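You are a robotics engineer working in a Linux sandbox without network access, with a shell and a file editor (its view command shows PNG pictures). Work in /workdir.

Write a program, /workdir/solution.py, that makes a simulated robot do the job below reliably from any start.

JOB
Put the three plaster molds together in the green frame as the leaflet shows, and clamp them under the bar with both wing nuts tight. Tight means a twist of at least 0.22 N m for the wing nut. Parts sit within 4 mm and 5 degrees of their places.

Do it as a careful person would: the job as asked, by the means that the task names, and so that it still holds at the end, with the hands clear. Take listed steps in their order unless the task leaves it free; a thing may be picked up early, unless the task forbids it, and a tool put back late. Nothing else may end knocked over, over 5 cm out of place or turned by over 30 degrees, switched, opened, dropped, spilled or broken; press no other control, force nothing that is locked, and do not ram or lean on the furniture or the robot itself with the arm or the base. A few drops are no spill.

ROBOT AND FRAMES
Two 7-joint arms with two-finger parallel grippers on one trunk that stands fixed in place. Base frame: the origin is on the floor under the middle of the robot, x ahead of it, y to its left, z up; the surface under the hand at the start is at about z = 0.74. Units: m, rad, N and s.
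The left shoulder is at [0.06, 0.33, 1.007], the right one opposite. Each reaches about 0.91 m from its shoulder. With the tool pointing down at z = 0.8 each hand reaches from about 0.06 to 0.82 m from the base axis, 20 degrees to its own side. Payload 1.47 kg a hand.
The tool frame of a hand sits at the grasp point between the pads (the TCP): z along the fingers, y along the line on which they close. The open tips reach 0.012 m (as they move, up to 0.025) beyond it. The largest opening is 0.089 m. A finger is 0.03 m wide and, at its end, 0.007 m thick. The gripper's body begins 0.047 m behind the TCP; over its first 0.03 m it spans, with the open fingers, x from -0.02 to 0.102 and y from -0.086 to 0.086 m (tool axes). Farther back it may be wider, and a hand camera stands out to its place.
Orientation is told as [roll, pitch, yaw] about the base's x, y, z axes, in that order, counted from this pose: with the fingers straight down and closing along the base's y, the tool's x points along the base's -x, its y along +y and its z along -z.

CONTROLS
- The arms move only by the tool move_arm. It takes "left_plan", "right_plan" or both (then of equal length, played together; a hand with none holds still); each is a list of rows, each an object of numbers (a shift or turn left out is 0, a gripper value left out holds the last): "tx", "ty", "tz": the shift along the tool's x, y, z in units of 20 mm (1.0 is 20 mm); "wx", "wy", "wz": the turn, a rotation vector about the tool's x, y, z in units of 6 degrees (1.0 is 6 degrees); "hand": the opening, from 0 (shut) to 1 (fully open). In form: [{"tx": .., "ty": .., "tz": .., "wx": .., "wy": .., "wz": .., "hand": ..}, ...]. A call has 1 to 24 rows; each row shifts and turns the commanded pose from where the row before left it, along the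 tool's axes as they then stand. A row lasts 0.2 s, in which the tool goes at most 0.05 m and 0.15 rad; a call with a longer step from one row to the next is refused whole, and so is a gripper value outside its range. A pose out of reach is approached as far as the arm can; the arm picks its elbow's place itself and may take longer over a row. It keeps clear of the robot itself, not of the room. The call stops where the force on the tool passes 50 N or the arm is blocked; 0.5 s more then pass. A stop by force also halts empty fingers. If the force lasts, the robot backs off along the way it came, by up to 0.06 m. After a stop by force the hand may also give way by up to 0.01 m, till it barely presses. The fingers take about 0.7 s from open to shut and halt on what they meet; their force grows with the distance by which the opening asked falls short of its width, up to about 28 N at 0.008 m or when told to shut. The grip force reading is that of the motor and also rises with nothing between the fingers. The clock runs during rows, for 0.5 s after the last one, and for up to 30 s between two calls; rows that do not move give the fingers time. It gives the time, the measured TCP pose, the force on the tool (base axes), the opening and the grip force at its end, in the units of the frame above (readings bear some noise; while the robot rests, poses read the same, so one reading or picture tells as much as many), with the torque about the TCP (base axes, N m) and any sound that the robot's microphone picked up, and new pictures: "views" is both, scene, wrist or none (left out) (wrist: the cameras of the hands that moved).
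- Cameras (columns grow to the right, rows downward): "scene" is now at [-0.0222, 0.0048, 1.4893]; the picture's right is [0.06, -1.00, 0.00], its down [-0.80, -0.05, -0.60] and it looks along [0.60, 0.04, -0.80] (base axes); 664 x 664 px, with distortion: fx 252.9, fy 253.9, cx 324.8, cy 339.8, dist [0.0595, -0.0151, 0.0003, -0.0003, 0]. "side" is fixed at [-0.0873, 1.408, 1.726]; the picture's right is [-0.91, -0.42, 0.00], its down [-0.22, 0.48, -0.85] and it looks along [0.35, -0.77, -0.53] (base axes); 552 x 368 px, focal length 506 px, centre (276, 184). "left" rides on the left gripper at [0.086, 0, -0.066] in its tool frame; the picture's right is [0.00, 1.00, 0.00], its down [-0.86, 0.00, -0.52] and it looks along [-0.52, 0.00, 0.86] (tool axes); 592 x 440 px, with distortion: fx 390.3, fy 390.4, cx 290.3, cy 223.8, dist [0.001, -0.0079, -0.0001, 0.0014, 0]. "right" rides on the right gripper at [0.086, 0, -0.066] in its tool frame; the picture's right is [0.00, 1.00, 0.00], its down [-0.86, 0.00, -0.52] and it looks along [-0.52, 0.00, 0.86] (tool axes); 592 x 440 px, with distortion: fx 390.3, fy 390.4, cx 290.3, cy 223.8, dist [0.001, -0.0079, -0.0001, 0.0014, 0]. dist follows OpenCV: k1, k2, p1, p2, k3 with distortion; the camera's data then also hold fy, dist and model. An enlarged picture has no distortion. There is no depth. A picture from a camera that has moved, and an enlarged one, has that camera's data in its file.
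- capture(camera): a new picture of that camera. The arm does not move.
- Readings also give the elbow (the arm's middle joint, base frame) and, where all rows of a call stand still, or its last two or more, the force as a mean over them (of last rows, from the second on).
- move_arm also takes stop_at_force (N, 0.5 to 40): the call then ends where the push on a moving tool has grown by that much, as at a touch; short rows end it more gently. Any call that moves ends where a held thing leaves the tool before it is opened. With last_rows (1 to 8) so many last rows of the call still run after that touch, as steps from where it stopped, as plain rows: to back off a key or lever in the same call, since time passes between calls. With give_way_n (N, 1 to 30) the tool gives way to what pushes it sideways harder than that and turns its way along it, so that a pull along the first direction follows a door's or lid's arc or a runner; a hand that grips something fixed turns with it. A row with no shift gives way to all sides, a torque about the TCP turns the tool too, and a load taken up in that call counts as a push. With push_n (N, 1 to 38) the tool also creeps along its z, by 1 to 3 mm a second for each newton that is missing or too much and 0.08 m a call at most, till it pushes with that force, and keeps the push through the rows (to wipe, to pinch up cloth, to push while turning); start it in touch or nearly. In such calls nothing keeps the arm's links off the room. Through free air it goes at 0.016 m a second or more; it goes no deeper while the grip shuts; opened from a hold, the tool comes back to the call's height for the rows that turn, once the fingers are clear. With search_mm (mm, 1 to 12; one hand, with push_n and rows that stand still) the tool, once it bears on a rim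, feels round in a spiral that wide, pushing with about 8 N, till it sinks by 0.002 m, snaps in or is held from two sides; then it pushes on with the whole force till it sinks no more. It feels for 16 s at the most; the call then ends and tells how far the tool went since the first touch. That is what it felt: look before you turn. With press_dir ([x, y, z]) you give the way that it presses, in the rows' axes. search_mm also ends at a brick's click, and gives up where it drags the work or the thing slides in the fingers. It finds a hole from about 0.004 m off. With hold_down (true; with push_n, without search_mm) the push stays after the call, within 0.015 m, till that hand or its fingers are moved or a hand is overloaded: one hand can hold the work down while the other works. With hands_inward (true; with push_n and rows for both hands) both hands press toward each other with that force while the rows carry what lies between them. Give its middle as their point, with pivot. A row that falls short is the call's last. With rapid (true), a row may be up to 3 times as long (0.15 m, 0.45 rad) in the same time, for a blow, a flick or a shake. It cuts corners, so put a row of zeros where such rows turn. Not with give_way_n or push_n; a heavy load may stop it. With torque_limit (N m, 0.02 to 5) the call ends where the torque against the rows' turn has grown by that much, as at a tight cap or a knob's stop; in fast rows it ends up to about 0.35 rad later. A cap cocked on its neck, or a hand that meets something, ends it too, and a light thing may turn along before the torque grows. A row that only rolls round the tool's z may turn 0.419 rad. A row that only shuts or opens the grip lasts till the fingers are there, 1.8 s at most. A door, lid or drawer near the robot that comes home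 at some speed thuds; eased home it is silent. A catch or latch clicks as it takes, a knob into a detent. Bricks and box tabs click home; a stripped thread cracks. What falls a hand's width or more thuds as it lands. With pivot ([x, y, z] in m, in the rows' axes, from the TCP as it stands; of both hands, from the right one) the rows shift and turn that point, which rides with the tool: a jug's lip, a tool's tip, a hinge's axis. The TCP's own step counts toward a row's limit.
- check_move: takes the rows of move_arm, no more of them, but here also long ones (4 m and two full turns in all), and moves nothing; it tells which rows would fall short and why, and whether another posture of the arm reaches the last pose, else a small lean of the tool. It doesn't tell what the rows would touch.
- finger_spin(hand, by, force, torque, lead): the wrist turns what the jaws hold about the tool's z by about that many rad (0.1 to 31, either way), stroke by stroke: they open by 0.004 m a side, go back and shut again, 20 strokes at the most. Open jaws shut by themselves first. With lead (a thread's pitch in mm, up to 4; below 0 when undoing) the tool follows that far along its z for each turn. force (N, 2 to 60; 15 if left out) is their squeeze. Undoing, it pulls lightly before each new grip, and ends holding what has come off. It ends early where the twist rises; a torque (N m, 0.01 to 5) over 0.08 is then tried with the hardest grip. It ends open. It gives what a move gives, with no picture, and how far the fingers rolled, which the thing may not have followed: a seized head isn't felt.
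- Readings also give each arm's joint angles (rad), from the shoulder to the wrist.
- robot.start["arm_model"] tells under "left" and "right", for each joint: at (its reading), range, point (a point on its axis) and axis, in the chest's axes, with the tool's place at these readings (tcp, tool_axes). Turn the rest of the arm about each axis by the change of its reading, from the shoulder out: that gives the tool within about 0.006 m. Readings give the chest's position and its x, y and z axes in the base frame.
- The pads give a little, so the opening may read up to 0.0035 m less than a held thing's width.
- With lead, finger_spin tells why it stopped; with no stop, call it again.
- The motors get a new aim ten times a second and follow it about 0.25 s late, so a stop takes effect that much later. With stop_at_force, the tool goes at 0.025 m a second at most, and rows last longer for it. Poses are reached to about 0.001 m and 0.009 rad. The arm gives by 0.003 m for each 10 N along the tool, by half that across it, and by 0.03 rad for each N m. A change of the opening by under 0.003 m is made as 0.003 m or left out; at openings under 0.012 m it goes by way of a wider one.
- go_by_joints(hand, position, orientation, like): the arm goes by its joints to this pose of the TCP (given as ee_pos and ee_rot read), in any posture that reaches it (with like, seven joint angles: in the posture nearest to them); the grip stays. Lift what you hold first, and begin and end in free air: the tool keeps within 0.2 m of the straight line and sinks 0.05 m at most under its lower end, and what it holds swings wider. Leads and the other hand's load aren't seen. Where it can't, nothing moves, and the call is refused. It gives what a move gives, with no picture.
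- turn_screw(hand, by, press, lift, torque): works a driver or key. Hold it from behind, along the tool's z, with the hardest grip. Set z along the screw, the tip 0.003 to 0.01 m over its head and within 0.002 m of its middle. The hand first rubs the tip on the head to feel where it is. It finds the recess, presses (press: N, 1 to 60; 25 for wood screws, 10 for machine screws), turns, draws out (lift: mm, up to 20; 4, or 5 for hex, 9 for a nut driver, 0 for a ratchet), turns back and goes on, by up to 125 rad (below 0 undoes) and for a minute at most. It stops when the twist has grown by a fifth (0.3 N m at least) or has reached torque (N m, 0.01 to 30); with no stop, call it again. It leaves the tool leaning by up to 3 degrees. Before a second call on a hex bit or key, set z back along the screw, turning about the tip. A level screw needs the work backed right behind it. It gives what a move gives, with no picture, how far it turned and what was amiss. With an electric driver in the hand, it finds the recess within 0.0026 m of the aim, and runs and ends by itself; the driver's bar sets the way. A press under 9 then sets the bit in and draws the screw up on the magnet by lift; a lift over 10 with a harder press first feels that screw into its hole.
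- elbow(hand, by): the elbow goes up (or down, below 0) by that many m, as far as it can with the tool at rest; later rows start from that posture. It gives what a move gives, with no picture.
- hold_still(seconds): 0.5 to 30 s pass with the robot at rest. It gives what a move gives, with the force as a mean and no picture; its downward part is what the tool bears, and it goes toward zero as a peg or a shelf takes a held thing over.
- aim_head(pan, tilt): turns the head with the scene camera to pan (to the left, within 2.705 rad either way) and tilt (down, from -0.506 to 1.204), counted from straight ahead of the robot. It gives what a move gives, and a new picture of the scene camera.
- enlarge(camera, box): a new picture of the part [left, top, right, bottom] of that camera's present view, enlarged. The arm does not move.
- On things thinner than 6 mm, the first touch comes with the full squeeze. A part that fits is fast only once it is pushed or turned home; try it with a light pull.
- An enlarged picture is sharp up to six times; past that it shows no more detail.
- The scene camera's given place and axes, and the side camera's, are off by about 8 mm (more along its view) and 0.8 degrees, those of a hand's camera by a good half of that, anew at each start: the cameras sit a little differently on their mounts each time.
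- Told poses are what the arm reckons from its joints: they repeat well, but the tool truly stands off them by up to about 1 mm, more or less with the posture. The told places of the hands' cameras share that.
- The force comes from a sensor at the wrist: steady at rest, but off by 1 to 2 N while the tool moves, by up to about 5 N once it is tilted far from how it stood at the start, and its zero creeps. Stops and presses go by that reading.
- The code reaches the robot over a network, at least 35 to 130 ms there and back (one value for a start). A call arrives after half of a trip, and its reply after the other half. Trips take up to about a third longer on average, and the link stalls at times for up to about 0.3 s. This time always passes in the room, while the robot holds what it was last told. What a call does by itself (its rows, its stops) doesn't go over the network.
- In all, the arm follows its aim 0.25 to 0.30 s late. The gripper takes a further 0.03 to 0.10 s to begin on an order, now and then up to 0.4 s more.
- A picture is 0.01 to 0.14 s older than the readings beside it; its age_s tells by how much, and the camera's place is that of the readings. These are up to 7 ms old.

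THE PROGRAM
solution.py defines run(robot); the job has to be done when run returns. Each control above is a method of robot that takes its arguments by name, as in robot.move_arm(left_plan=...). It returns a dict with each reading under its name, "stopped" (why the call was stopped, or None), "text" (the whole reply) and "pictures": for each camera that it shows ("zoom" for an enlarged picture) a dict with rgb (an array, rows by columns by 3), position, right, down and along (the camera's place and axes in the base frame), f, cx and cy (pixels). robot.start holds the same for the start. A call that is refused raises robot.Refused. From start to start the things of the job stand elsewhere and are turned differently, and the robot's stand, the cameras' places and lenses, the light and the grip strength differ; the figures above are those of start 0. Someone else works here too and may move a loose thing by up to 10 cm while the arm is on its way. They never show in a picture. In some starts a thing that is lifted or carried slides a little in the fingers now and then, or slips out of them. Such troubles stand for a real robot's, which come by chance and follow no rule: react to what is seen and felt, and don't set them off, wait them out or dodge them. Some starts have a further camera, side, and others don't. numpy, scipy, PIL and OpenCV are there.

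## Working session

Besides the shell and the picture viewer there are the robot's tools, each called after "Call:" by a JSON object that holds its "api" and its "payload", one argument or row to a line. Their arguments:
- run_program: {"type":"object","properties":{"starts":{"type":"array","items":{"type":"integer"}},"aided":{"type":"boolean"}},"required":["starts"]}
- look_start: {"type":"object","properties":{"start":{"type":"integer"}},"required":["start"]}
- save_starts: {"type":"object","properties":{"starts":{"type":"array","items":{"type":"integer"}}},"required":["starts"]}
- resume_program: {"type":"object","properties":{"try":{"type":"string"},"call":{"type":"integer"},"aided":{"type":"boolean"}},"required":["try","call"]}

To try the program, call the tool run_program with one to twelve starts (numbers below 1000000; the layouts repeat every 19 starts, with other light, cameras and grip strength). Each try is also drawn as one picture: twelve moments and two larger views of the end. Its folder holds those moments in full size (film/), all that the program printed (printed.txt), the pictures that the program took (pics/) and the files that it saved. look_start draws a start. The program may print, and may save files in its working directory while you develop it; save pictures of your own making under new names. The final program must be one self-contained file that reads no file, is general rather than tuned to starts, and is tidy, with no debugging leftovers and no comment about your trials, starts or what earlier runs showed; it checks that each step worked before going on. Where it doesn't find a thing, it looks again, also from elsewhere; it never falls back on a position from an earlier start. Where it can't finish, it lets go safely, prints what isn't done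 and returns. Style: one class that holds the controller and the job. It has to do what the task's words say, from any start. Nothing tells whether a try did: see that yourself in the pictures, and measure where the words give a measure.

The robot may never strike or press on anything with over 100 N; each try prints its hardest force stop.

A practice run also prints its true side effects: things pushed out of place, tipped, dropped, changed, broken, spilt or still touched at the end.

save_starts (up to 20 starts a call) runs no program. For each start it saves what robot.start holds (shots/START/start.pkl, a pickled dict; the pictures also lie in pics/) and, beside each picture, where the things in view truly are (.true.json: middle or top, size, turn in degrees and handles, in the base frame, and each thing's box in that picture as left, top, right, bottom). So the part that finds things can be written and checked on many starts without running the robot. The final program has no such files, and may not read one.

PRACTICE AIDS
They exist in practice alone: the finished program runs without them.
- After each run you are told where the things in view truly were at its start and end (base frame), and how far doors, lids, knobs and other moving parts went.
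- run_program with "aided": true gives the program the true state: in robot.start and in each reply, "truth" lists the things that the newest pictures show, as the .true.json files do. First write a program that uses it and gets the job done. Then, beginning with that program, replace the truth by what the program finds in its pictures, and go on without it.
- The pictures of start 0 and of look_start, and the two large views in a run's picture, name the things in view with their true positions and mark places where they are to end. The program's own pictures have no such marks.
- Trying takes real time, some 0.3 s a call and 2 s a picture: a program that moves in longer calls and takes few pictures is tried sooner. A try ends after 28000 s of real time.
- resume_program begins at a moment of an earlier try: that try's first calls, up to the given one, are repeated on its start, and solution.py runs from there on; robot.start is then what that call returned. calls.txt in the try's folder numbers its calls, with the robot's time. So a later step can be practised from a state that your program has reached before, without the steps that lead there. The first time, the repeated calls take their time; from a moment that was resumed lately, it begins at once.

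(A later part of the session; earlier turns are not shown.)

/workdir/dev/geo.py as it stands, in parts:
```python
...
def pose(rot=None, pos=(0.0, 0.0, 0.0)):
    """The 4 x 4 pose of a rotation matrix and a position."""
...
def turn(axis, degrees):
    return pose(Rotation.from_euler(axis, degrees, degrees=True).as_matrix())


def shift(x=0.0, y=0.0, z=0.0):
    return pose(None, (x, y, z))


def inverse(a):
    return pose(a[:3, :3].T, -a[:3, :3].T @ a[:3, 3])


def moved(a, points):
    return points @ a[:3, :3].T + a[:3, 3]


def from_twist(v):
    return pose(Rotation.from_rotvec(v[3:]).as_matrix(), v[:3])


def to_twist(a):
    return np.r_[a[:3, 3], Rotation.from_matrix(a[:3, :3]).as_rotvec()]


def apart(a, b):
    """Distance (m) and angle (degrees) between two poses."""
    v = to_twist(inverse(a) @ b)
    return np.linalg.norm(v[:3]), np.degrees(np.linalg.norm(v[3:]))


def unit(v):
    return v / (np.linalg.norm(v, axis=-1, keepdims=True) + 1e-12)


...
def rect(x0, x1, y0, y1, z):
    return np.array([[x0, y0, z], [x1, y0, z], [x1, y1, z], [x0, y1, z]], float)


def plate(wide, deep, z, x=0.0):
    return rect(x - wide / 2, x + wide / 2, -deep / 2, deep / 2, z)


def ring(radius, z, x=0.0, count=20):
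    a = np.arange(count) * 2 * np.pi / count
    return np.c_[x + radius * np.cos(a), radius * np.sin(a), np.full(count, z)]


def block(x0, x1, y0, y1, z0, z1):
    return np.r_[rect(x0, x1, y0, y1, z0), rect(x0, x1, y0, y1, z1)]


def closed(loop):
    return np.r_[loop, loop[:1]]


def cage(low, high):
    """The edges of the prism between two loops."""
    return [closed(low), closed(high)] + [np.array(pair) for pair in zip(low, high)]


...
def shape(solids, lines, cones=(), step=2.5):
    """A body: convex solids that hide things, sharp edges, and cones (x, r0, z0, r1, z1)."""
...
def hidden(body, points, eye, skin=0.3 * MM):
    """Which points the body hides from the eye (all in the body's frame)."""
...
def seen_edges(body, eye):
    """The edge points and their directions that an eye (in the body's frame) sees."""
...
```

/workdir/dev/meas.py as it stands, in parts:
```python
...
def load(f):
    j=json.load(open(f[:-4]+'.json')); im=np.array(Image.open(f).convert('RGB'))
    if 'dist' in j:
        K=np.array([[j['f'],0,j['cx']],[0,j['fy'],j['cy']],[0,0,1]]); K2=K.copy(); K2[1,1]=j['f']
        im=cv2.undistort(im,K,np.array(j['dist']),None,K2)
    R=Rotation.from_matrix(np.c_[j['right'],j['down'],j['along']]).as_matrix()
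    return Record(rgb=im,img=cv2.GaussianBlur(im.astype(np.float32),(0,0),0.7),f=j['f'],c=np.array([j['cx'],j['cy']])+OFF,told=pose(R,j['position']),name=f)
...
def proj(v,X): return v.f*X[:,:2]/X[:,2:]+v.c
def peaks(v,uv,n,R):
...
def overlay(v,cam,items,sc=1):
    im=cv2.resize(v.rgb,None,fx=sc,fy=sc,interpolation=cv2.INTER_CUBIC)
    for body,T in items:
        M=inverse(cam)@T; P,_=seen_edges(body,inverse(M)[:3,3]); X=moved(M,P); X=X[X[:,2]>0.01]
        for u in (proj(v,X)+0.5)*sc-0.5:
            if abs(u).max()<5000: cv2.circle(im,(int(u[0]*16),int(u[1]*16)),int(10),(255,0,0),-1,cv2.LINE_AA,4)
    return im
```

View /tmp/a.png

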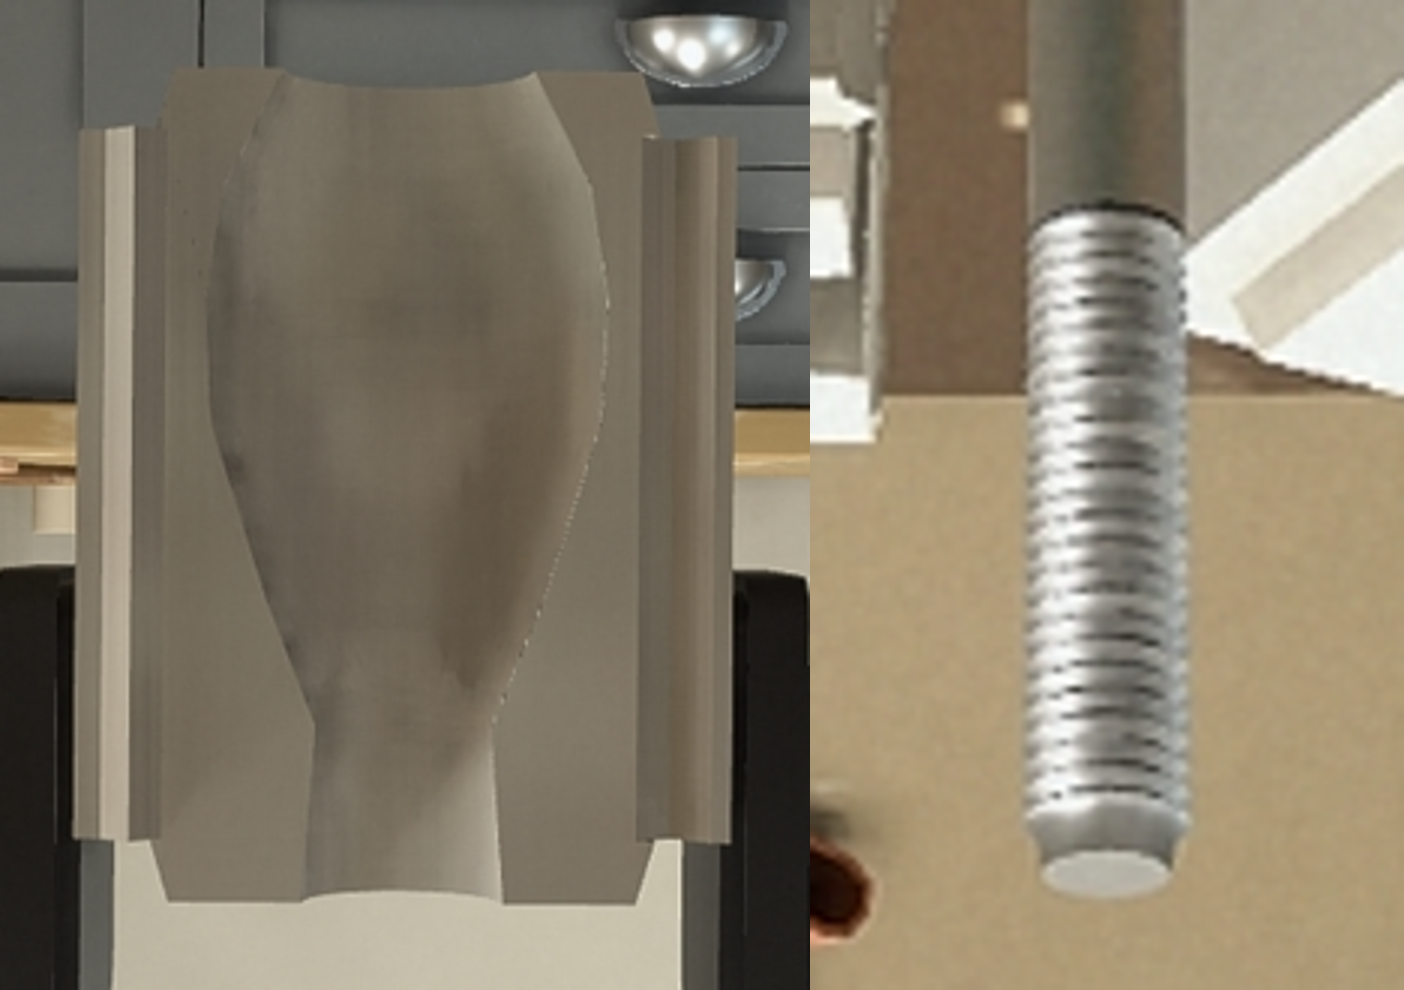

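```bash
cd /workdir; cat > dev/models.py <<'E'
from geo import *
D=dict(fw=336,fd=112,ft=8,pitch=87,pw=55,pd=87,rim=3,rh=4,stud=149,sh=139,
  bl=336,bw=44,bt=18,bbig=13,bsm=4.7,bp=87,bs=149,
  ow=52,od=84,oh=22,rw=41,rd=73,rw2=38,rd2=70,rz=5.5,
  tw=40,tw2=37,tb=15,tb2=13.5,hd=42,
  cw=52,cd=84,ch=24,cr=13,cr2=8,cz=5.5,
  n0=9.5,n1=8,nh=13,wx0=9,wz0=2,wx1=15,wz1=5,wx2=23,wz2=14,wx3=22.5,wz3=21.5,wx4=15,wz4=23,wt=1.8,nb=5)
def frame(d):
    d=Record(**d); t=d.ft
    sol=[block(-d.fw/2,d.fw/2,-d.fd/2,d.fd/2,0,t)]
    lines=cage(plate(d.fw,d.fd,0),plate(d.fw,d.fd,t)); cones=[]
    for x in (-d.pitch,0,d.pitch):
        a,b=d.pw/2,d.pd/2
        for s in (-1,1):
            sol+=[block(x+s*a,x+s*(a+d.rim),-b-d.rim,b+d.rim,0,t+d.rh),block(x-a-d.rim,x+a+d.rim,s*b,s*(b+d.rim),0,t+d.rh)]
        for e in (0,2*d.rim):
            lines+=[closed(plate(d.pw+e,d.pd+e,z,x)) for z in (t,t+d.rh)]
    for x in (-d.stud,d.stud):
        sol.append(np.r_[ring(4,0,x,8),ring(4,d.sh-2,x,8)]); cones.append((x,4,t+8,4,d.sh-3)); lines.append(closed(ring(3,d.sh,x,10)))
    return shape(sol,lines,cones,3.1)
def bar(d):
    d=Record(**d); lo,hi=plate(d.bl,d.bw,-d.bt/2),plate(d.bl,d.bw,d.bt/2)
    lines=cage(lo,hi)+[closed(ring(d.bbig,d.bt/2,x)) for x in (-d.bp,0,d.bp)]+[closed(ring(d.bsm,d.bt/2,x,12)) for x in (-d.bs,d.bs)]
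    return shape([np.r_[lo,hi]],lines,(),3.1)
def foot(d):
    d=Record(**d); h=d.oh/2; lo,hi=plate(d.ow,d.od,-h),plate(d.ow,d.od,h); a,b=plate(d.rw,d.rd,h),plate(d.rw2,d.rd2,h-d.rz)
    sol=[np.r_[lo,plate(d.ow,d.od,h-d.rz)]]
    for i in range(4):
        k=[i,(i+1)%4]; sol.append(np.r_[lo[k],hi[k],a[k],b[k]])
    return shape(sol,cage(lo,hi)+cage(a,b))
def half(d):
    d=Record(**d); F=-21; B=F+d.hd
    prof=[(9.8,-33),(14.2,-24),(16,-15),(15.4,-5),(7.05,18.5),(7.9,33)]
    out=lambda z: np.array([[-20,F,z],[-24,F,z],[-26,F,z],[-26,B,z],[26,B,z],[26,F,z],[23.8,F,z],[21.7,F-2,z],[20,F,z]],float)
    lines=[];sol=[block(-26,26,F+16,B,-28,28)]
    for s in (-1,1):
        a=rect(-d.tw/2,d.tw/2,F,d.tb,28*s); b=rect(-d.tw2/2,d.tw2/2,F,d.tb2,33*s); r=prof[0 if s<0 else -1][0]
        arc=ring(r,33*s,0,16)[:9]+(0,F,0)
        lines+=[out(28*s),a[[1,2,3,0]],np.r_[arc[:1],b[[1,2,3,0]],arc[::-1]]]+[np.array(p) for p in zip(a,b)]
        lines+=[np.array([[s*r,F,z] for r,z in prof])]
        sol+=[np.r_[rect(-d.tw/2,d.tw/2,F+r,d.tb,27*s),rect(-d.tw2/2,d.tw2/2,F+r,d.tb2,33*s)],block(16*s,26*s,F,B,-28,28)]
        for e in (-1,1): sol+=[np.r_[rect(e*r,e*d.tw/2,F,d.tb,28*s),rect(e*r,e*d.tw2/2,F,d.tb2,33*s)]]
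    lines+=[np.array(p) for p in zip(out(-28)[[2,3,4,5,7]],out(28)[[2,3,4,5,7]])]
    return shape(sol,lines)
def collar(d):
    d=Record(**d); h=d.ch/2; lo,hi=plate(d.cw,d.cd,-h),plate(d.cw,d.cd,h)
    return shape([np.r_[lo,hi]],cage(lo,hi)+[closed(ring(d.cr,h))])
def nut(d):
    d=Record(**d); sol=[np.r_[ring(d.n0,0,0,12),ring(d.n1,d.nh,0,12)]]
    lines=[closed(ring(d.n0,0,0,16)),closed(ring(d.n1,d.nh,0,16)),closed(ring(d.nb,d.nh,0,12)),closed(ring(d.nb,0,0,12))]
    for s in (-1,1):
        w=[(d.wx0,d.wz0),(d.wx1,d.wz1),(d.wx2,d.wz2),(d.wx3,d.wz3),(d.wx4,d.wz4),(d.n1-0.8,d.nh)]
        a,b=[np.array([[s*x,y,z] for x,z in w]) for y in (-d.wt,d.wt)]
        sol.append(np.r_[a,b]); lines+=[a,b]+[np.array(p) for p in zip(a[2:5],b[2:5])]
    return shape(sol,lines,[(0,d.n0,0,d.n1,d.nh)],1.5)
E
cat > dev/dimfit.py <<'E'
from meas import *
import models, geo
def pts_all(body,eye):
    h=geo.hidden; geo.hidden=lambda b,p,e: np.zeros(len(p),bool)
    P,T=seen_edges(body,eye); geo.hidden=h; return P,T
def dimfit(views,items,free,D,Rs=(14,10,8,6,4,4,3,3,3),vs=(0.0005,0.001),ms=(0.005,0.01),verbose=True):
    """items: list of [name,T,prior sigma(6)]"""
    D=dict(D); mount=np.eye(4); vc=[np.eye(4) for v in views]; T0=[i[1].copy() for i in items]
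    ni,nv=len(items),len(views); n=6*(1+ni+nv)+len(free)
    for R in Rs:
        B={i[0]:getattr(models,i[0])(D) for i in items}
        B2=[{k:getattr(models,k)({**D,f:D[f]+1e-3}) for k in B} for f in free]
        H=np.zeros((n,n)); g=np.zeros(n); allr=[]
        for vi,v in enumerate(views):
            cam=v.told@mount@vc[vi]
            for ii,(name,T,_) in enumerate(items):
                M=inverse(cam)@T; eye=inverse(M)[:3,3]; P,Tn=pts_all(B[name],eye)
                k=~hidden(B[name],P,eye); X=moved(M,P); k&=X[:,2]>0.02; uv=proj(v,X); h,w=v.rgb.shape[:2]
                k&=(uv[:,0]>5)&(uv[:,0]<w-5)&(uv[:,1]>5)&(uv[:,1]<h-5)
                for jj,(n2,T2,_) in enumerate(items):
                    if jj!=ii: k&=~hidden(B[n2],moved(inverse(T2)@T,P),(inverse(T2)@cam)[:3,3])
                if k.sum()<20: continue
                X=X[k];uv=uv[k];t=unit(proj(v,X+1e-4*Tn[k]@M[:3,:3].T)-uv); nn=np.c_[-t[:,1],t[:,0]]
                pos,st=peaks(v,uv,nn,R); j=np.argmax(np.minimum(st,8)/(1+(pos/(R/3))**2),1); r=pos[np.arange(len(j)),j]
                wt=(abs(r)<R)/(1+(r/(R/4))**2)**2
                G=v.f/X[:,2:]*np.c_[nn,-(nn*X[:,:2]).sum(1)/X[:,2]]; Gi=G@M[:3,:3]
                J=np.zeros((len(r),n)); Jc=-np.c_[G,np.cross(X,G)]
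                J[:,:6]=Jc; J[:,6+6*ii:12+6*ii]=np.c_[Gi,np.cross(P[k],Gi)]; J[:,6+6*ni+6*vi:12+6*ni+6*vi]=Jc
                for fi in range(len(free)):
                    P2=pts_all(B2[fi][name],eye)[0]
                    if len(P2)==len(P): J[:,n-len(free)+fi]=((P2-P)[k]*Gi).sum(1)/1e-3
                r=np.where(wt>0,r,0); H+=J.T@(J*wt[:,None])*0.3; g+=J.T@(wt*r)*0.3; allr+=list(r[wt>0])
        def prior(o,x,s):
            w=1/np.array(s)**2; H[range(o,o+len(x)),range(o,o+len(x))]+=w; g[o:o+len(x)]-=w*x
        prior(0,to_twist(mount),np.repeat(ms,3))
        for ii in range(ni): prior(6+6*ii,to_twist(inverse(T0[ii])@items[ii][1]),items[ii][2])
        for vi in range(nv): prior(6+6*ni+6*vi,to_twist(vc[vi]),np.repeat(vs,3))
        if free: prior(n-len(free),np.zeros(len(free)),[0.5]*len(free))
        x=np.linalg.solve(H,g); mount=mount@from_twist(x[:6])
        for ii in range(ni): items[ii][1]=items[ii][1]@from_twist(x[6+6*ii:12+6*ii])
        for vi in range(nv): vc[vi]=vc[vi]@from_twist(x[6+6*ni+6*vi:12+6*ni+6*vi])
        for fi,f in enumerate(free): D[f]+=x[n-len(free)+fi]
    if verbose:
        np.set_printoptions(suppress=True,precision=2,linewidth=150)
        print('med',np.median(np.abs(allr)),'mount',to_twist(mount)*1000)
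        for i in items: print(i[0],i[1][:3,3]*1000,Rotation.from_matrix(i[1][:3,:3]).as_euler('xyz',degrees=True))
        print('views',np.array([to_twist(c)*1000 for c in vc]).std(0))
        print({f:round(float(D[f]),2) for f in free})
    return D,[v.told@mount@c for v,c in zip(views,vc)],mount
def sheet(views,cams,items,D,out,cols=3):
    ims=[cv2.resize(overlay(v,c,[(getattr(models,i[0])(D),i[1]) for i in items]),(592,444)) for v,c in zip(views,cams)]
    while len(ims)%cols: ims.append(ims[0]*0)
    Image.fromarray(np.vstack([np.hstack(ims[i:i+cols]) for i in range(0,len(ims),cols)])).save(out)
E
cat > dev/t1.py <<'E'
from dimfit import *
vs=[load(f) for f in sorted(glob.glob('/workdir/runs/005_start0/pics/*zoom.png'))[:9]]
S=[0.003]*3+[0.02]*3
items=[['frame',shift(.61,.05,.752)@turn('z',-90),S],['bar',shift(.49,.05,.761)@turn('z',-90),S],['foot',shift(.492,.284,.763)@turn('z',29),S],
 ['half',shift(.649,.29,.785)@turn('z',-90)@shift(0,.001),S],['half',shift(.579,.287,.785)@turn('z',-120)@shift(0,.001),S]]
D,cams,m=dimfit(vs,items,[],models.D,Rs=(24,24,20,16,14,10,8,6,4))
D,cams,m=dimfit(vs,items,'ft pitch pw pd rim rh stud sh bbig bsm bp bs rw rd rw2 rd2 rz tw tw2 tb tb2 hd'.split(),models.D,Rs=(24,20,16,14,10,8,6,6,5,4,4,4,3,3,3))
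sheet(vs[:6],cams,items,D,'/tmp/a.png')
E
cd dev; time python t1.py
```

```text
med 0.7807525247335434 mount [  2.27   1.29  -1.54   7.7   -1.97 -10.44]
frame [610.99  50.38 753.89] [  2.06   0.7  -89.5 ]
bar [490.17  50.98 758.44] [  0.26   0.94 -89.43]
foot [490.94 283.97 762.08] [-0.25  0.43 29.72]
half [650.88 285.11 788.81] [  0.62   2.45 -91.65]
half [581.38 286.74 783.94] [   1.99    2.38 -122.26]
views [0.79 0.67 0.53 0.74 0.77 0.29]
{}
med 0.5297274589538574 mount [-0.19  1.91 -2.7   7.62  4.69 -9.55]
frame [611.71  50.35 757.65] [  1.86  -0.31 -89.17]
bar [489.62  49.45 759.66] [  0.24   0.98 -89.53]
foot [490.9  284.17 761.47] [-1.    0.01 29.64]
half [652.58 284.42 789.78] [  0.68   1.82 -91.79]
half [582.23 288.49 783.71] [   2.39    0.85 -122.95]
views [0.35 0.47 0.4  0.39 0.47 0.32]
{'ft': 7.98, 'pitch': 87.19, 'pw': 57.25, 'pd': 88.93, 'rim': 2.0, 'rh': 0.1, 'stud': 149.82, 'sh': 139.0, 'bbig': 12.02, 'bsm': 4.03, 'bp': 87.78, 'bs': 149.31, 'rw': 40.91, 'rd': 75.88, 'rw2': 41.86, 'rd2': 74.3, 'rz': 1.12, 'tw': 41.06, 'tw2': 39.61, 'tb': 15.93, 'tb2': 14.63, 'hd': 42.29}
real	0m19.494s
user	0m30.974s
sys	0m0.405s
```

View /tmp/a.png

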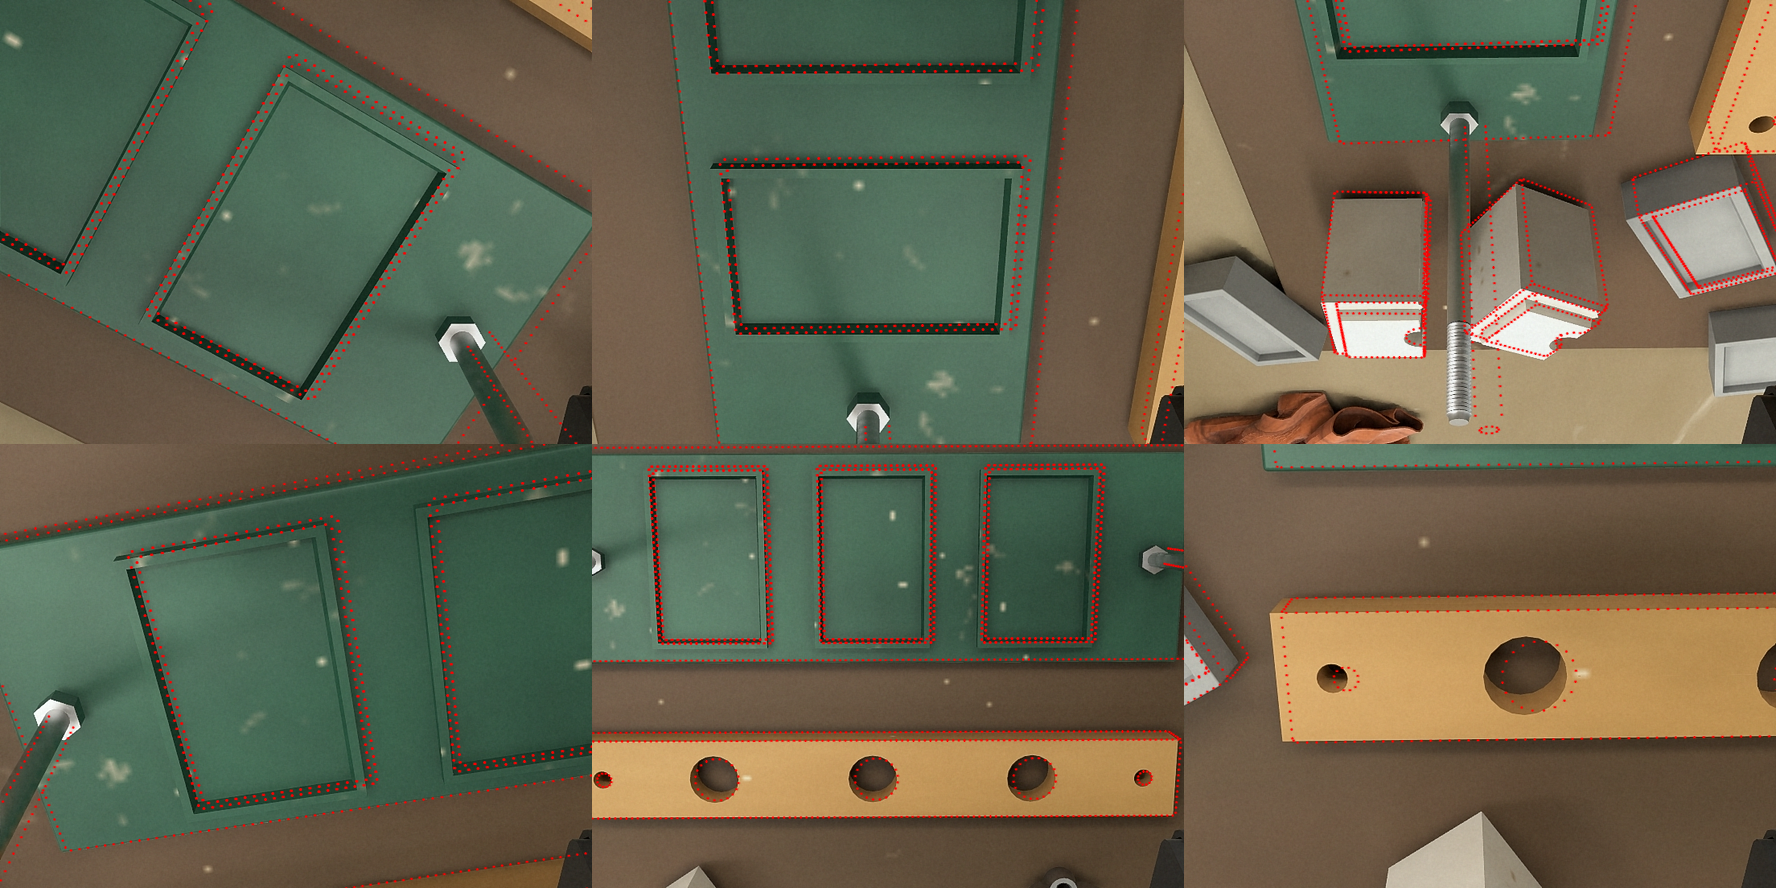

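```bash
cd /workdir/dev; sed -i 's/verbose=True):/verbose=True,mount=None):/; s/D=dict(D); mount=np.eye(4); /D=dict(D); mount=np.eye(4) if mount is None else mount; /' dimfit.py; cat > t1.py <<'E'
from dimfit import *
vs=[load(f) for f in sorted(glob.glob('/workdir/runs/005_start0/pics/*zoom.png'))[:9]]
S=[0.0003]*3+[0.002]*3; S0=[0.00002]*3+[0.0001]*3
items=[['frame',shift(.61,.05,.752)@turn('z',-90),S0],['bar',shift(.49,.05,.761)@turn('z',-90),S0],['foot',shift(.492,.284,.763)@turn('z',29),S],
 ['half',shift(.649,.29,.785)@turn('z',-90)@shift(0,.001),S],['half',shift(.579,.287,.785)@turn('z',-120)@shift(0,.001),S]]
D,cams,m=dimfit(vs,items[1:3],[],models.D,Rs=(60,60,50,50,40,40,30,24,24,20,16),vs=(1e-5,1e-5))
D,cams,m=dimfit(vs,items[1:],[],models.D,Rs=(20,16,14,10,8,6,4),mount=m)
D,cams,m=dimfit(vs,items,'ft pitch pw pd rim rh stud sh bbig bsm bp bs rw rd rw2 rd2 rz tw tw2 tb tb2 hd'.split(),models.D,Rs=(10,10,8,8,6,6,5,4,4,4,3,3,3),mount=m)
sheet(vs[:6],cams,items,D,'/tmp/a.png')
E
export OMP_NUM_THREADS=1; time python t1.py
```

```text
med 0.43020153045654297 mount [ 3.55 -1.62 -7.01  1.34  2.44  3.08]
bar [490.05  50.03 761.01] [ -0.     0.   -90.01]
foot [492.72 284.37 764.33] [ 0.08 -0.01 28.96]
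views [0. 0. 0. 0. 0. 0.]
{}
med 0.21184897422790527 mount [ 3.95 -2.15 -6.1   0.87  2.07  3.24]
bar [490.06  50.03 761.02] [ -0.     0.   -90.01]
foot [492.19 284.23 763.07] [ 0.08  0.01 28.92]
half [650.22 290.06 785.24] [ -0.03  -0.01 -90.01]
half [580.2  286.69 785.16] [  -0.06   -0.06 -120.14]
views [0.13 0.4  0.28 0.34 0.28 0.23]
{}
med 0.2422877848148346 mount [ 4.26 -2.42 -6.34  0.4   0.88  3.32]
frame [610.  50. 752.] [ -0.   0. -90.]
bar [490.06  50.03 761.02] [ -0.     0.   -90.01]
foot [492.14 284.27 762.8 ] [ 0.06  0.03 28.9 ]
half [650.25 289.99 785.19] [ -0.04   0.   -90.02]
half [580.2  286.61 785.08] [  -0.07   -0.08 -120.22]
views [0.16 0.46 0.48 0.39 0.18 0.24]
{'ft': 8.59, 'pitch': 88.04, 'pw': 53.91, 'pd': 86.72, 'rim': 4.13, 'rh': 1.11, 'stud': 150.86, 'sh': 136.83, 'bbig': 13.47, 'bsm': 5.08, 'bp': 88.04, 'bs': 150.03, 'rw': 41.12, 'rd': 73.19, 'rw2': 37.93, 'rd2': 70.2, 'rz': 4.11, 'tw': 39.83, 'tw2': 37.02, 'tb': 15.12, 'tb2': 13.55, 'hd': 42.07}
real	0m14.920s
user	0m14.533s
sys	0m0.319s
```

View /tmp/a.png

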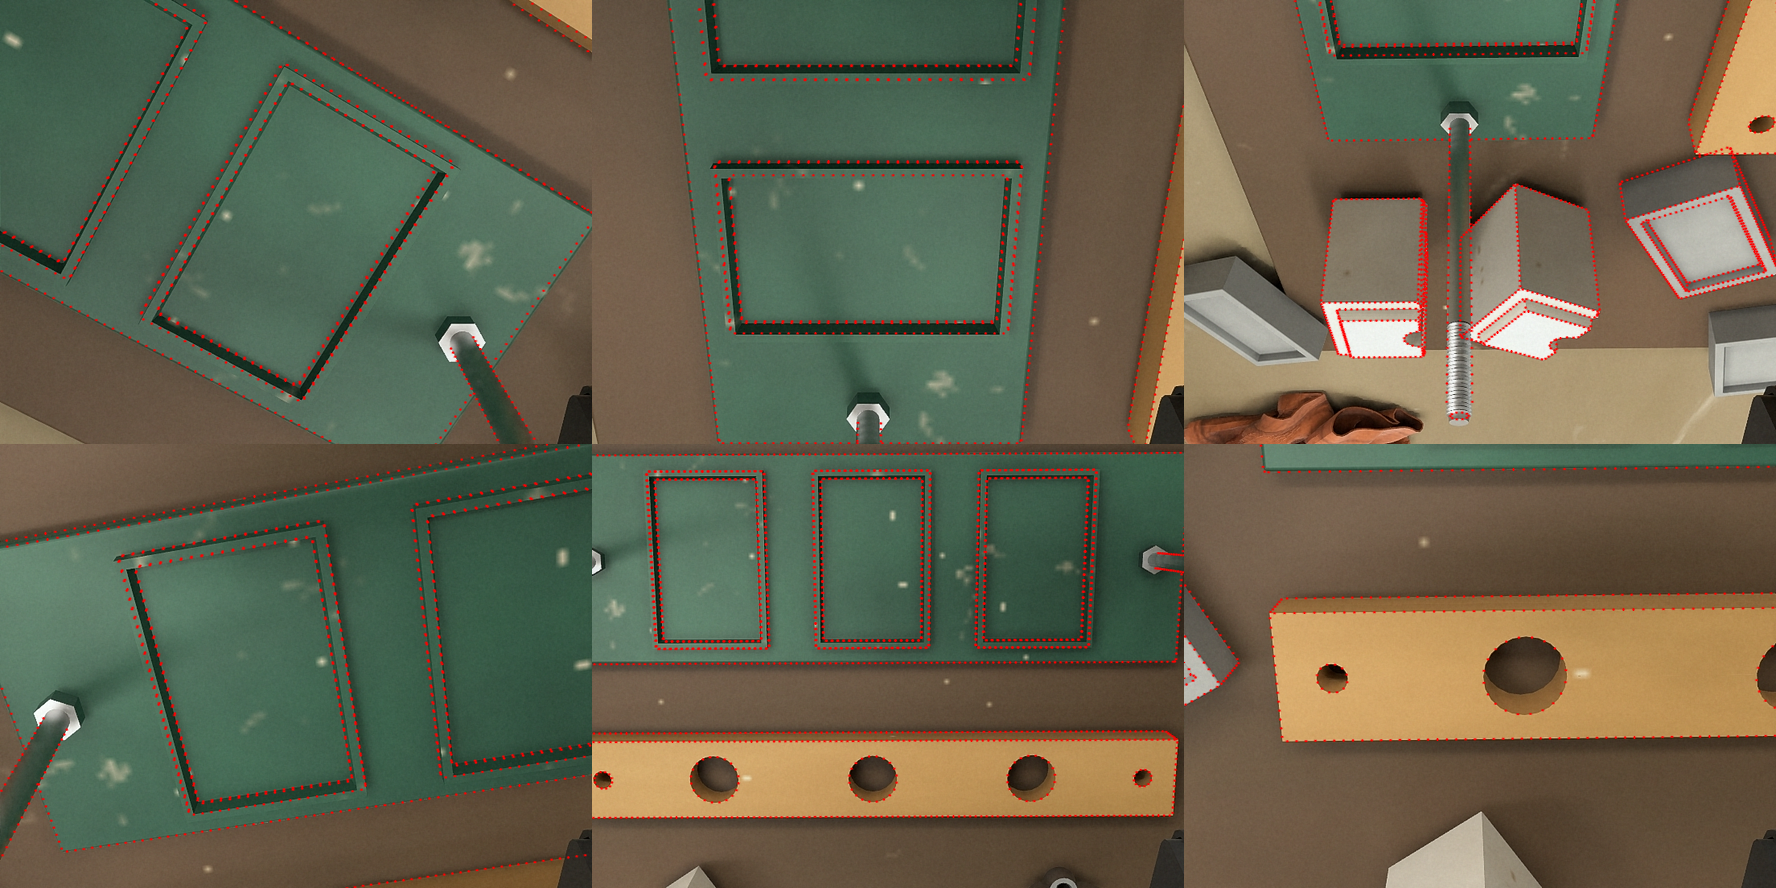

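```bash
cd /workdir/dev; sed -i 's/pitch=87,/pitch=88,/; s/stud=149,/stud=150,/; s/bbig=13,bsm=4.7,bp=87,bs=149/bbig=13.5,bsm=5,bp=88,bs=150/; s/rz=5.5/rz=4.5/' models.py; cat > t1.py <<'E'
from dimfit import *
vs=[load(f) for f in sorted(glob.glob('/workdir/runs/005_start0/pics/*zoom.png'))[:9]]
S=[0.0003]*3+[0.002]*3; S0=[0.00002]*3+[0.0001]*3
m=from_twist(np.array([3.95,-2.15,-6.1,0.87,2.07,3.24])/1000)
for ft,rh in ((6,4),(6,6),(8,5),(5,4)):
  items=[['frame',shift(.61,.05,.752)@turn('z',-90),S0],['bar',shift(.49,.05,.761)@turn('z',-90),S0],['foot',shift(.492,.284,.763)@turn('z',29),S]]
  D,cams,m2=dimfit(vs,items,'ft pw pd rim rh sh rw rd rw2 rd2 rz'.split(),{**models.D,'ft':ft,'rh':rh},Rs=(5,5,4,4,4,3,3,3,3),mount=m)
print('RIGHT')
vs=[load(f) for f in sorted(glob.glob('/workdir/runs/003_start0/pics/*zoom.png'))[4:]]+[load(f) for f in sorted(glob.glob('/workdir/runs/003_start0/pics/*right.png'))[2:]]
items=[['bar',shift(.49,.05,.761)@turn('z',-90),S0],['half',shift(.559,-.169,.785)@turn('z',-31)@shift(0,.001),S],['half',shift(.41,-.177,.785)@turn('z',-123)@shift(0,.001),S],['nut',shift(.42,-.06,.752)@turn('z',-90),S]]
D,cams,m=dimfit(vs[6:],items[:3],[],models.D,Rs=(30,30,24,24,20,16,12,10,8,6,4),vs=(1e-5,1e-5))
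D,cams,m=dimfit(vs,items,[],models.D,Rs=(16,12,10,8,6,4),mount=m)
D,cams,m=dimfit(vs,items,'n0 n1 nh wx0 wz0 wx1 wz1 wx2 wz2 wx3 wz3 wx4 wz4 wt nb'.split(),models.D,Rs=(16,16,12,12,10,10,8,8,6,6,4),mount=m)
sheet(vs[:6],cams,items,D,'/tmp/a.png')
E
export OMP_NUM_THREADS=1; time python t1.py | grep -v '^bar\|^frame\|^views'
```

```text
med 0.3437778502702713 mount [ 4.   -1.96 -5.96  1.71  1.95  3.26]
foot [492.06 284.2  762.78] [-0.01  0.02 28.94]
{'ft': 6.56, 'pw': 54.44, 'pd': 86.18, 'rim': 3.49, 'rh': 3.4, 'sh': 138.38, 'rw': 41.1, 'rd': 73.16, 'rw2': 37.98, 'rd2': 70.1, 'rz': 3.99}
med 0.29666782915592194 mount [ 4.36 -2.2  -6.03  1.06  0.87  3.46]
foot [492.08 284.18 762.7 ] [ 0.01  0.02 28.91]
{'ft': 6.43, 'pw': 55.21, 'pd': 86.56, 'rim': 3.31, 'rh': 4.36, 'sh': 139.07, 'rw': 41.1, 'rd': 73.18, 'rw2': 37.98, 'rd2': 70.12, 'rz': 3.99}
med 0.32837173342704773 mount [ 4.14 -1.92 -6.13  1.66  1.34  3.26]
foot [492.14 284.22 762.95] [-0.    0.01 28.94]
{'ft': 8.13, 'pw': 54.63, 'pd': 87.29, 'rim': 3.58, 'rh': 4.5, 'sh': 138.32, 'rw': 41.12, 'rd': 73.14, 'rw2': 37.99, 'rd2': 70.09, 'rz': 3.99}
med 0.3059455454349518 mount [ 4.06 -1.8  -5.93  2.48  1.73  3.25]
foot [492.07 284.19 762.73] [-0.02  0.02 28.94]
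{'ft': 5.33, 'pw': 54.58, 'pd': 86.4, 'rim': 3.3, 'rh': 3.32, 'sh': 138.06, 'rw': 41.1, 'rd': 73.16, 'rw2': 37.98, 'rd2': 70.1, 'rz': 4.0}
RIGHT
med 0.709087461233139 mount [-2.62  0.49 11.21 -7.33  1.08 -5.51]
half [ 559.63 -167.71  785.38] [ -0.    -0.08 -30.99]
half [ 410.27 -176.75  784.83] [   0.03   -0.02 -123.01]
{}
med 0.2310781031847 mount [-2.91  1.76 11.81 -0.91  0.36 -4.7 ]
half [ 559.52 -167.81  785.23] [ -0.01  -0.11 -30.9 ]
half [ 410.57 -177.17  785.26] [   0.01   -0.03 -123.06]
nut [420.09 -60.02 751.86] [ -0.    -0.01 -89.99]
{}
med 0.19016654789447784 mount [-3.05  1.98 11.82  0.1   0.46 -4.93]
half [ 559.55 -167.85  785.2 ] [ -0.02  -0.1  -30.85]
half [ 410.62 -177.29  785.37] [  -0.02   -0.06 -123.07]
nut [420.07 -59.92 751.81] [  0.    -0.01 -89.99]
{'n0': 9.52, 'n1': 8.1, 'nh': 12.22, 'wx0': 8.74, 'wz0': 2.66, 'wx1': 14.88, 'wz1': 4.18, 'wx2': 23.01, 'wz2': 14.4, 'wx3': 21.78, 'wz3': 22.81, 'wx4': 13.96, 'wz4': 23.09, 'wt': 1.65, 'nb': 4.85}
real	0m22.059s
user	0m21.603s
sys	0m0.279s
```

View /tmp/a.png

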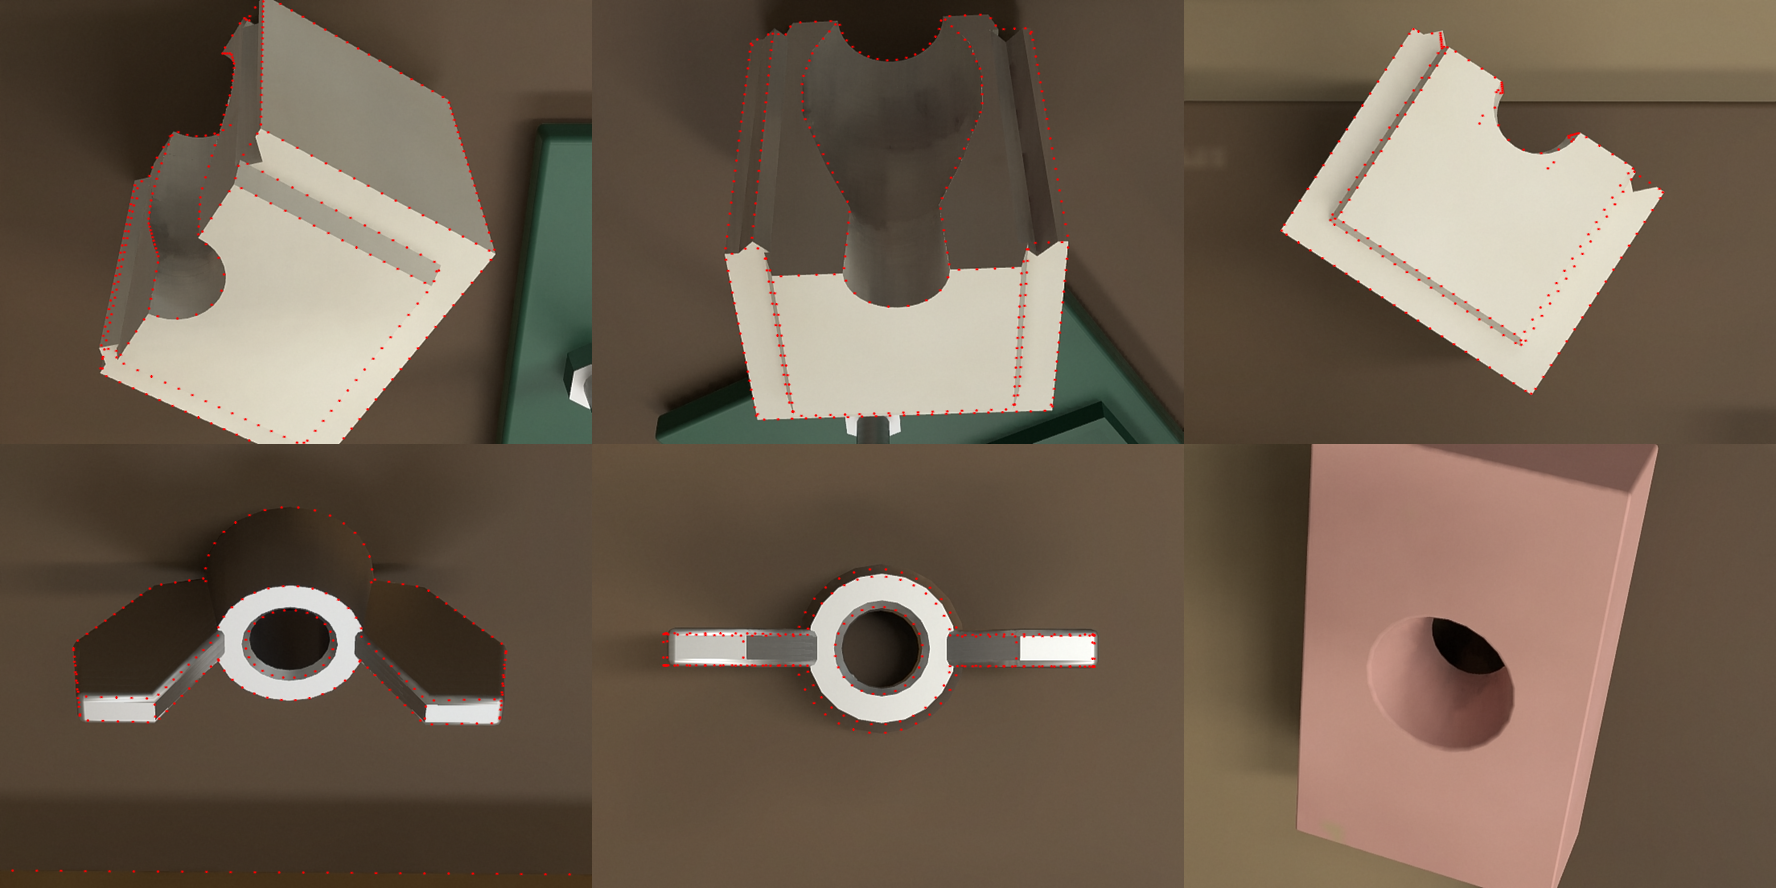

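```bash
cd /workdir/dev; cat > kin.py <<'E'
from geo import *
def arm_chain(model, chest):
    """An arm's joint screws and tool pose in the base frame."""
    axes = unit(np.array(model["axis"])) @ chest[:3, :3].T
    cross = np.array([np.cross(np.eye(3), a) for a in axes])
    tool = pose(Rotation.from_matrix(np.array(model["tool_axes"]).T).as_matrix(), model["tcp"])
    return Record(at=np.array(model["at"]), limits=np.array(model["range"]), axes=axes, cross=cross,
                  points=moved(chest, np.array(model["point"])), tool=chest @ tool)


def forward(chain, joints):
    """Tool poses, joint points and Jacobians for a batch of joint angles."""
    angle = (joints - chain.at)[..., None, None]
    spins = np.eye(3) + np.sin(angle) * chain.cross + (1 - np.cos(angle)) * (chain.cross @ chain.cross)
    links = np.tile(np.eye(4), (len(joints), 7, 1, 1))
    links[..., :3, :3] = spins
    links[..., :3, 3] = chain.points - np.einsum("bjik,jk->bji", spins, chain.points)
    for j in range(1, 7):
        links[:, j] = links[:, j - 1] @ links[:, j]
    axes = np.einsum("bjik,jk->bji", links[..., :3, :3], chain.axes)
    points = np.einsum("bjik,jk->bji", links[..., :3, :3], chain.points) + links[..., :3, 3]
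    tools = links[:, 6] @ chain.tool
    jacobians = np.concatenate([np.cross(axes, tools[:, None, :3, 3] - points), axes], axis=2)
    return tools, points, jacobians.transpose(0, 2, 1)
E
python - <<'E'
import pickle
from kin import *
np.set_printoptions(suppress=True,precision=3,linewidth=170)
st=pickle.load(open('../shots/0/start.pkl','rb')); L=pickle.load(open('../runs/005_start0/log.pkl','rb'))
R0=np.diag([-1.,1,-1])
for h in ('left','right'):
    ch=arm_chain(st['arm_model'][h],pose(np.array(st['chest axes']).T,st['chest position']))
    print(h, forward(ch,np.zeros((1,7)))[1][0].tolist(), )
    k=0
    for n,a,o in L:
        if n=='move_arm' and h+'_plan' in a:
            k+=1
            if h=='left' and k>26: continue
            q=np.array(o[h+'_joint angles']); T,P,J=forward(ch,q[None])
            Tm=pose(Rotation.from_euler('xyz',o[h+'_ee_rot']).as_matrix()@R0,o[h+'_ee_pos'])
            nul=np.linalg.svd(J[0])[2][-1]; nul*=np.sign(nul[2])
            print(np.array(o[h+'_ee_pos']),np.degrees(o[h+'_ee_rot']).round(0),q,'%.4f %.2f'%apart(T[0],Tm),len(a[h+'_plan']),o['t'])
E
```

```text
left [[0.059967999999999994, 0.33012400000000003, 1.0069], [0.059967999999999994, 0.3301240000000001, 1.0069], [0.05993249712897686, 0.3301377657708959, 1.299877150833231], [0.1124440093807233, 0.3301000035097753, 1.2998714031386902], [0.034891658420282745, 0.3300724476222791, 1.6423779326568675], [0.03489165842028277, 0.330072447622279, 1.6423779326568675], [-0.04109070810214305, 0.3300385461759938, 1.7394150769421817]]
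[0.612 0.131 0.904] [ 0. 16. 30.] [ 0.487  0.642 -0.318  1.332  0.38   1.424 -2.506] 0.0006 0.05 6 2.0
[0.61  0.107 0.903] [-0.  6. 90.] [ 0.78   0.492 -0.524  1.646  0.389  1.056 -1.445] 0.0014 0.13 8 4.4
[0.61  0.084 0.949] [  0. -24.  90.] [ 0.942  0.761 -0.644  1.155  0.047  1.51  -1.176] 0.0007 0.12 4 6.1
[0.632 0.125 0.902] [  0.   6. 170.] [ 1.021  0.606 -0.845  1.642  0.51   1.018 -0.138] 0.0002 0.08 11 9.1
[0.566 0.051 1.08 ] [   0.   21. -180.] [ 1.67   0.222 -1.215  1.723  0.042  1.016  0.483] 0.0014 0.18 5 10.8
[0.501 0.16  0.915] [  0.  11. 180.] [ 1.731 -0.171 -1.318  2.297 -0.358  0.733  0.644] 0.0007 0.12 5 12.6
[0.484 0.284 0.891] [  -0.   16. -180.] [ 1.269 -0.45  -1.161  2.531 -0.773  0.651  0.686] 0.0010 0.20 3 14.1
[0.515 0.243 0.881] [ -0.  -9. 120.] [ 2.176 -0.569 -1.78   2.044 -0.705  1.215 -0.311] 0.0002 0.12 9 16.7
[0.452 0.261 0.881] [-0. -9. 30.] [ 1.663 -0.892 -1.302  2.452 -1.101  1.196 -1.614] 0.0004 0.08 12 19.8
[0.399 0.157 0.951] [  0.   0. 124.] [ 1.621 -0.569 -1.016  2.349 -0.515  1.168 -0.07 ] 0.0004 0.07 12 32.0
[0.399 0.157 0.814] [  0.   0. 124.] [ 1.997 -0.295 -1.557  2.536 -0.487  0.67  -0.143] 0.0004 0.10 7 34.0
[0.399 0.156 0.814] [ -0.   0. 124.] [ 1.993 -0.295 -1.553  2.538 -0.49   0.668 -0.147] 0.0004 0.06 1 35.9
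[0.399 0.156 0.97 ] [ -0.   0. 124.] [ 1.604 -0.576 -0.969  2.313 -0.501  1.223 -0.075] 0.0004 0.13 4 37.4
[0.42  0.121 0.97 ] [ 0.  0. 91.] [ 1.871 -0.532 -1.169  2.19  -0.515  1.225 -0.613] 0.0002 0.06 5 40.5
[0.42  0.121 0.971] [ -0.  -0. 180.] [ 1.564 -0.314 -0.953  2.21  -0.283  1.136  0.754] 0.0008 0.07 12 46.1
[0.42  0.119 0.969] [  0.  -0. -90.] [ 1.302 -0.236 -0.724  2.22  -0.171  1.103  2.243] 0.0004 0.14 12 49.2
[0.42  0.149 0.961] [  0.  45. -89.] [ 1.328  0.227 -0.593  1.918 -0.438  1.592  2.409] 0.0004 0.10 6 51.1
[0.42  0.15  0.955] [  0.  55. -90.] [ 1.389  0.367 -0.639  1.859 -0.461  1.669  2.4  ] 0.0009 0.08 5 52.2
[0.42 0.12 0.97] [ -0.   0. -90.] [ 1.274 -0.23  -0.698  2.217 -0.164  1.11   2.232] 0.0009 0.08 7 54.3
[0.42 0.12 0.97] [   0.    0. -180.] [ 1.545 -0.305 -0.935  2.213 -0.271  1.129  0.756] 0.0004 0.07 12 57.4
[0.399 0.156 0.95 ] [  0.   0. 124.] [ 1.614 -0.562 -1.009  2.353 -0.513  1.162 -0.075] 0.0008 0.10 8 62.0
[0.399 0.157 0.815] [  0.   0. 124.] [ 1.981 -0.309 -1.543  2.539 -0.506  0.674 -0.127] 0.0002 0.08 7 64.0
[0.399 0.157 0.815] [  0.   0. 124.] [ 1.981 -0.309 -1.543  2.539 -0.508  0.674 -0.127] 0.0003 0.13 1 65.1
[0.399 0.155 0.95 ] [  0.  -0. 124.] [ 1.618 -0.555 -1.011  2.347 -0.506  1.168 -0.082] 0.0008 0.14 4 66.5
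[0.492 0.284 0.951] [  0.  -0. 119.] [ 1.63  -0.585 -1.328  2.155 -0.611  1.218 -0.482] 0.0005 0.08 4 68.0
[0.492 0.284 0.78 ] [ -0.   0. 119.] [ 2.028 -0.649 -1.929  2.313 -0.906  0.801 -0.319] 0.0012 0.09 9 70.5
right [[0.06023200000000001, -0.329876, 1.0069], [0.0602319999999999, -0.329876, 1.0069], [0.06028244469737404, -0.3298945997582323, 1.2999091622842815], [0.11273173378617685, -0.32987330117320746, 1.2998643510471726], [0.03525074114889204, -0.3299065783930715, 1.6423760372075142], [0.03525074114889179, -0.32990657839307164, 1.642376037207514], [-0.040717764686490854, -0.3300120913870749, 1.7393568235031884]]
[ 0.388 -0.168  1.078] [ -0.   0. -90.] [ 0.71  -0.393 -0.204  2.101 -0.075  1.426 -1.038] 0.0004 0.07 12 23.1
[ 0.404 -0.208  1.064] [  0.  -0. 180.] [ 0.428 -0.386 -0.07   2.143 -0.028  1.389  0.37 ] 0.0003 0.14 12 26.1
[ 0.42 -0.25  1.05] [-0.  0. 90.] [ 0.113 -0.377  0.091  2.175  0.028  1.342  1.759] 0.0005 0.08 12 29.1
[ 0.42 -0.04  0.98] [ -1. -59.  91.] [ 0.435 -0.178 -0.103  2.454  1.297  0.976  1.035] 0.0003 0.08 8 42.9
[ 0.42  -0.25   1.049] [ 0. -1. 90.] [ 0.134 -0.379  0.065  2.18   0.035  1.339  1.761] 0.0005 0.06 8 59.8
[ 0.42  -0.038  0.98 ] [  0. -59.  90.] [ 0.419 -0.175 -0.086  2.452  1.3    0.981  1.04 ] 0.0005 0.10 8 79.2
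[ 0.421 -0.25   1.05 ] [-0. -0. 90.] [ 0.159 -0.377  0.047  2.176  0.023  1.337  1.77 ] 0.0007 0.13 8 95.7
```

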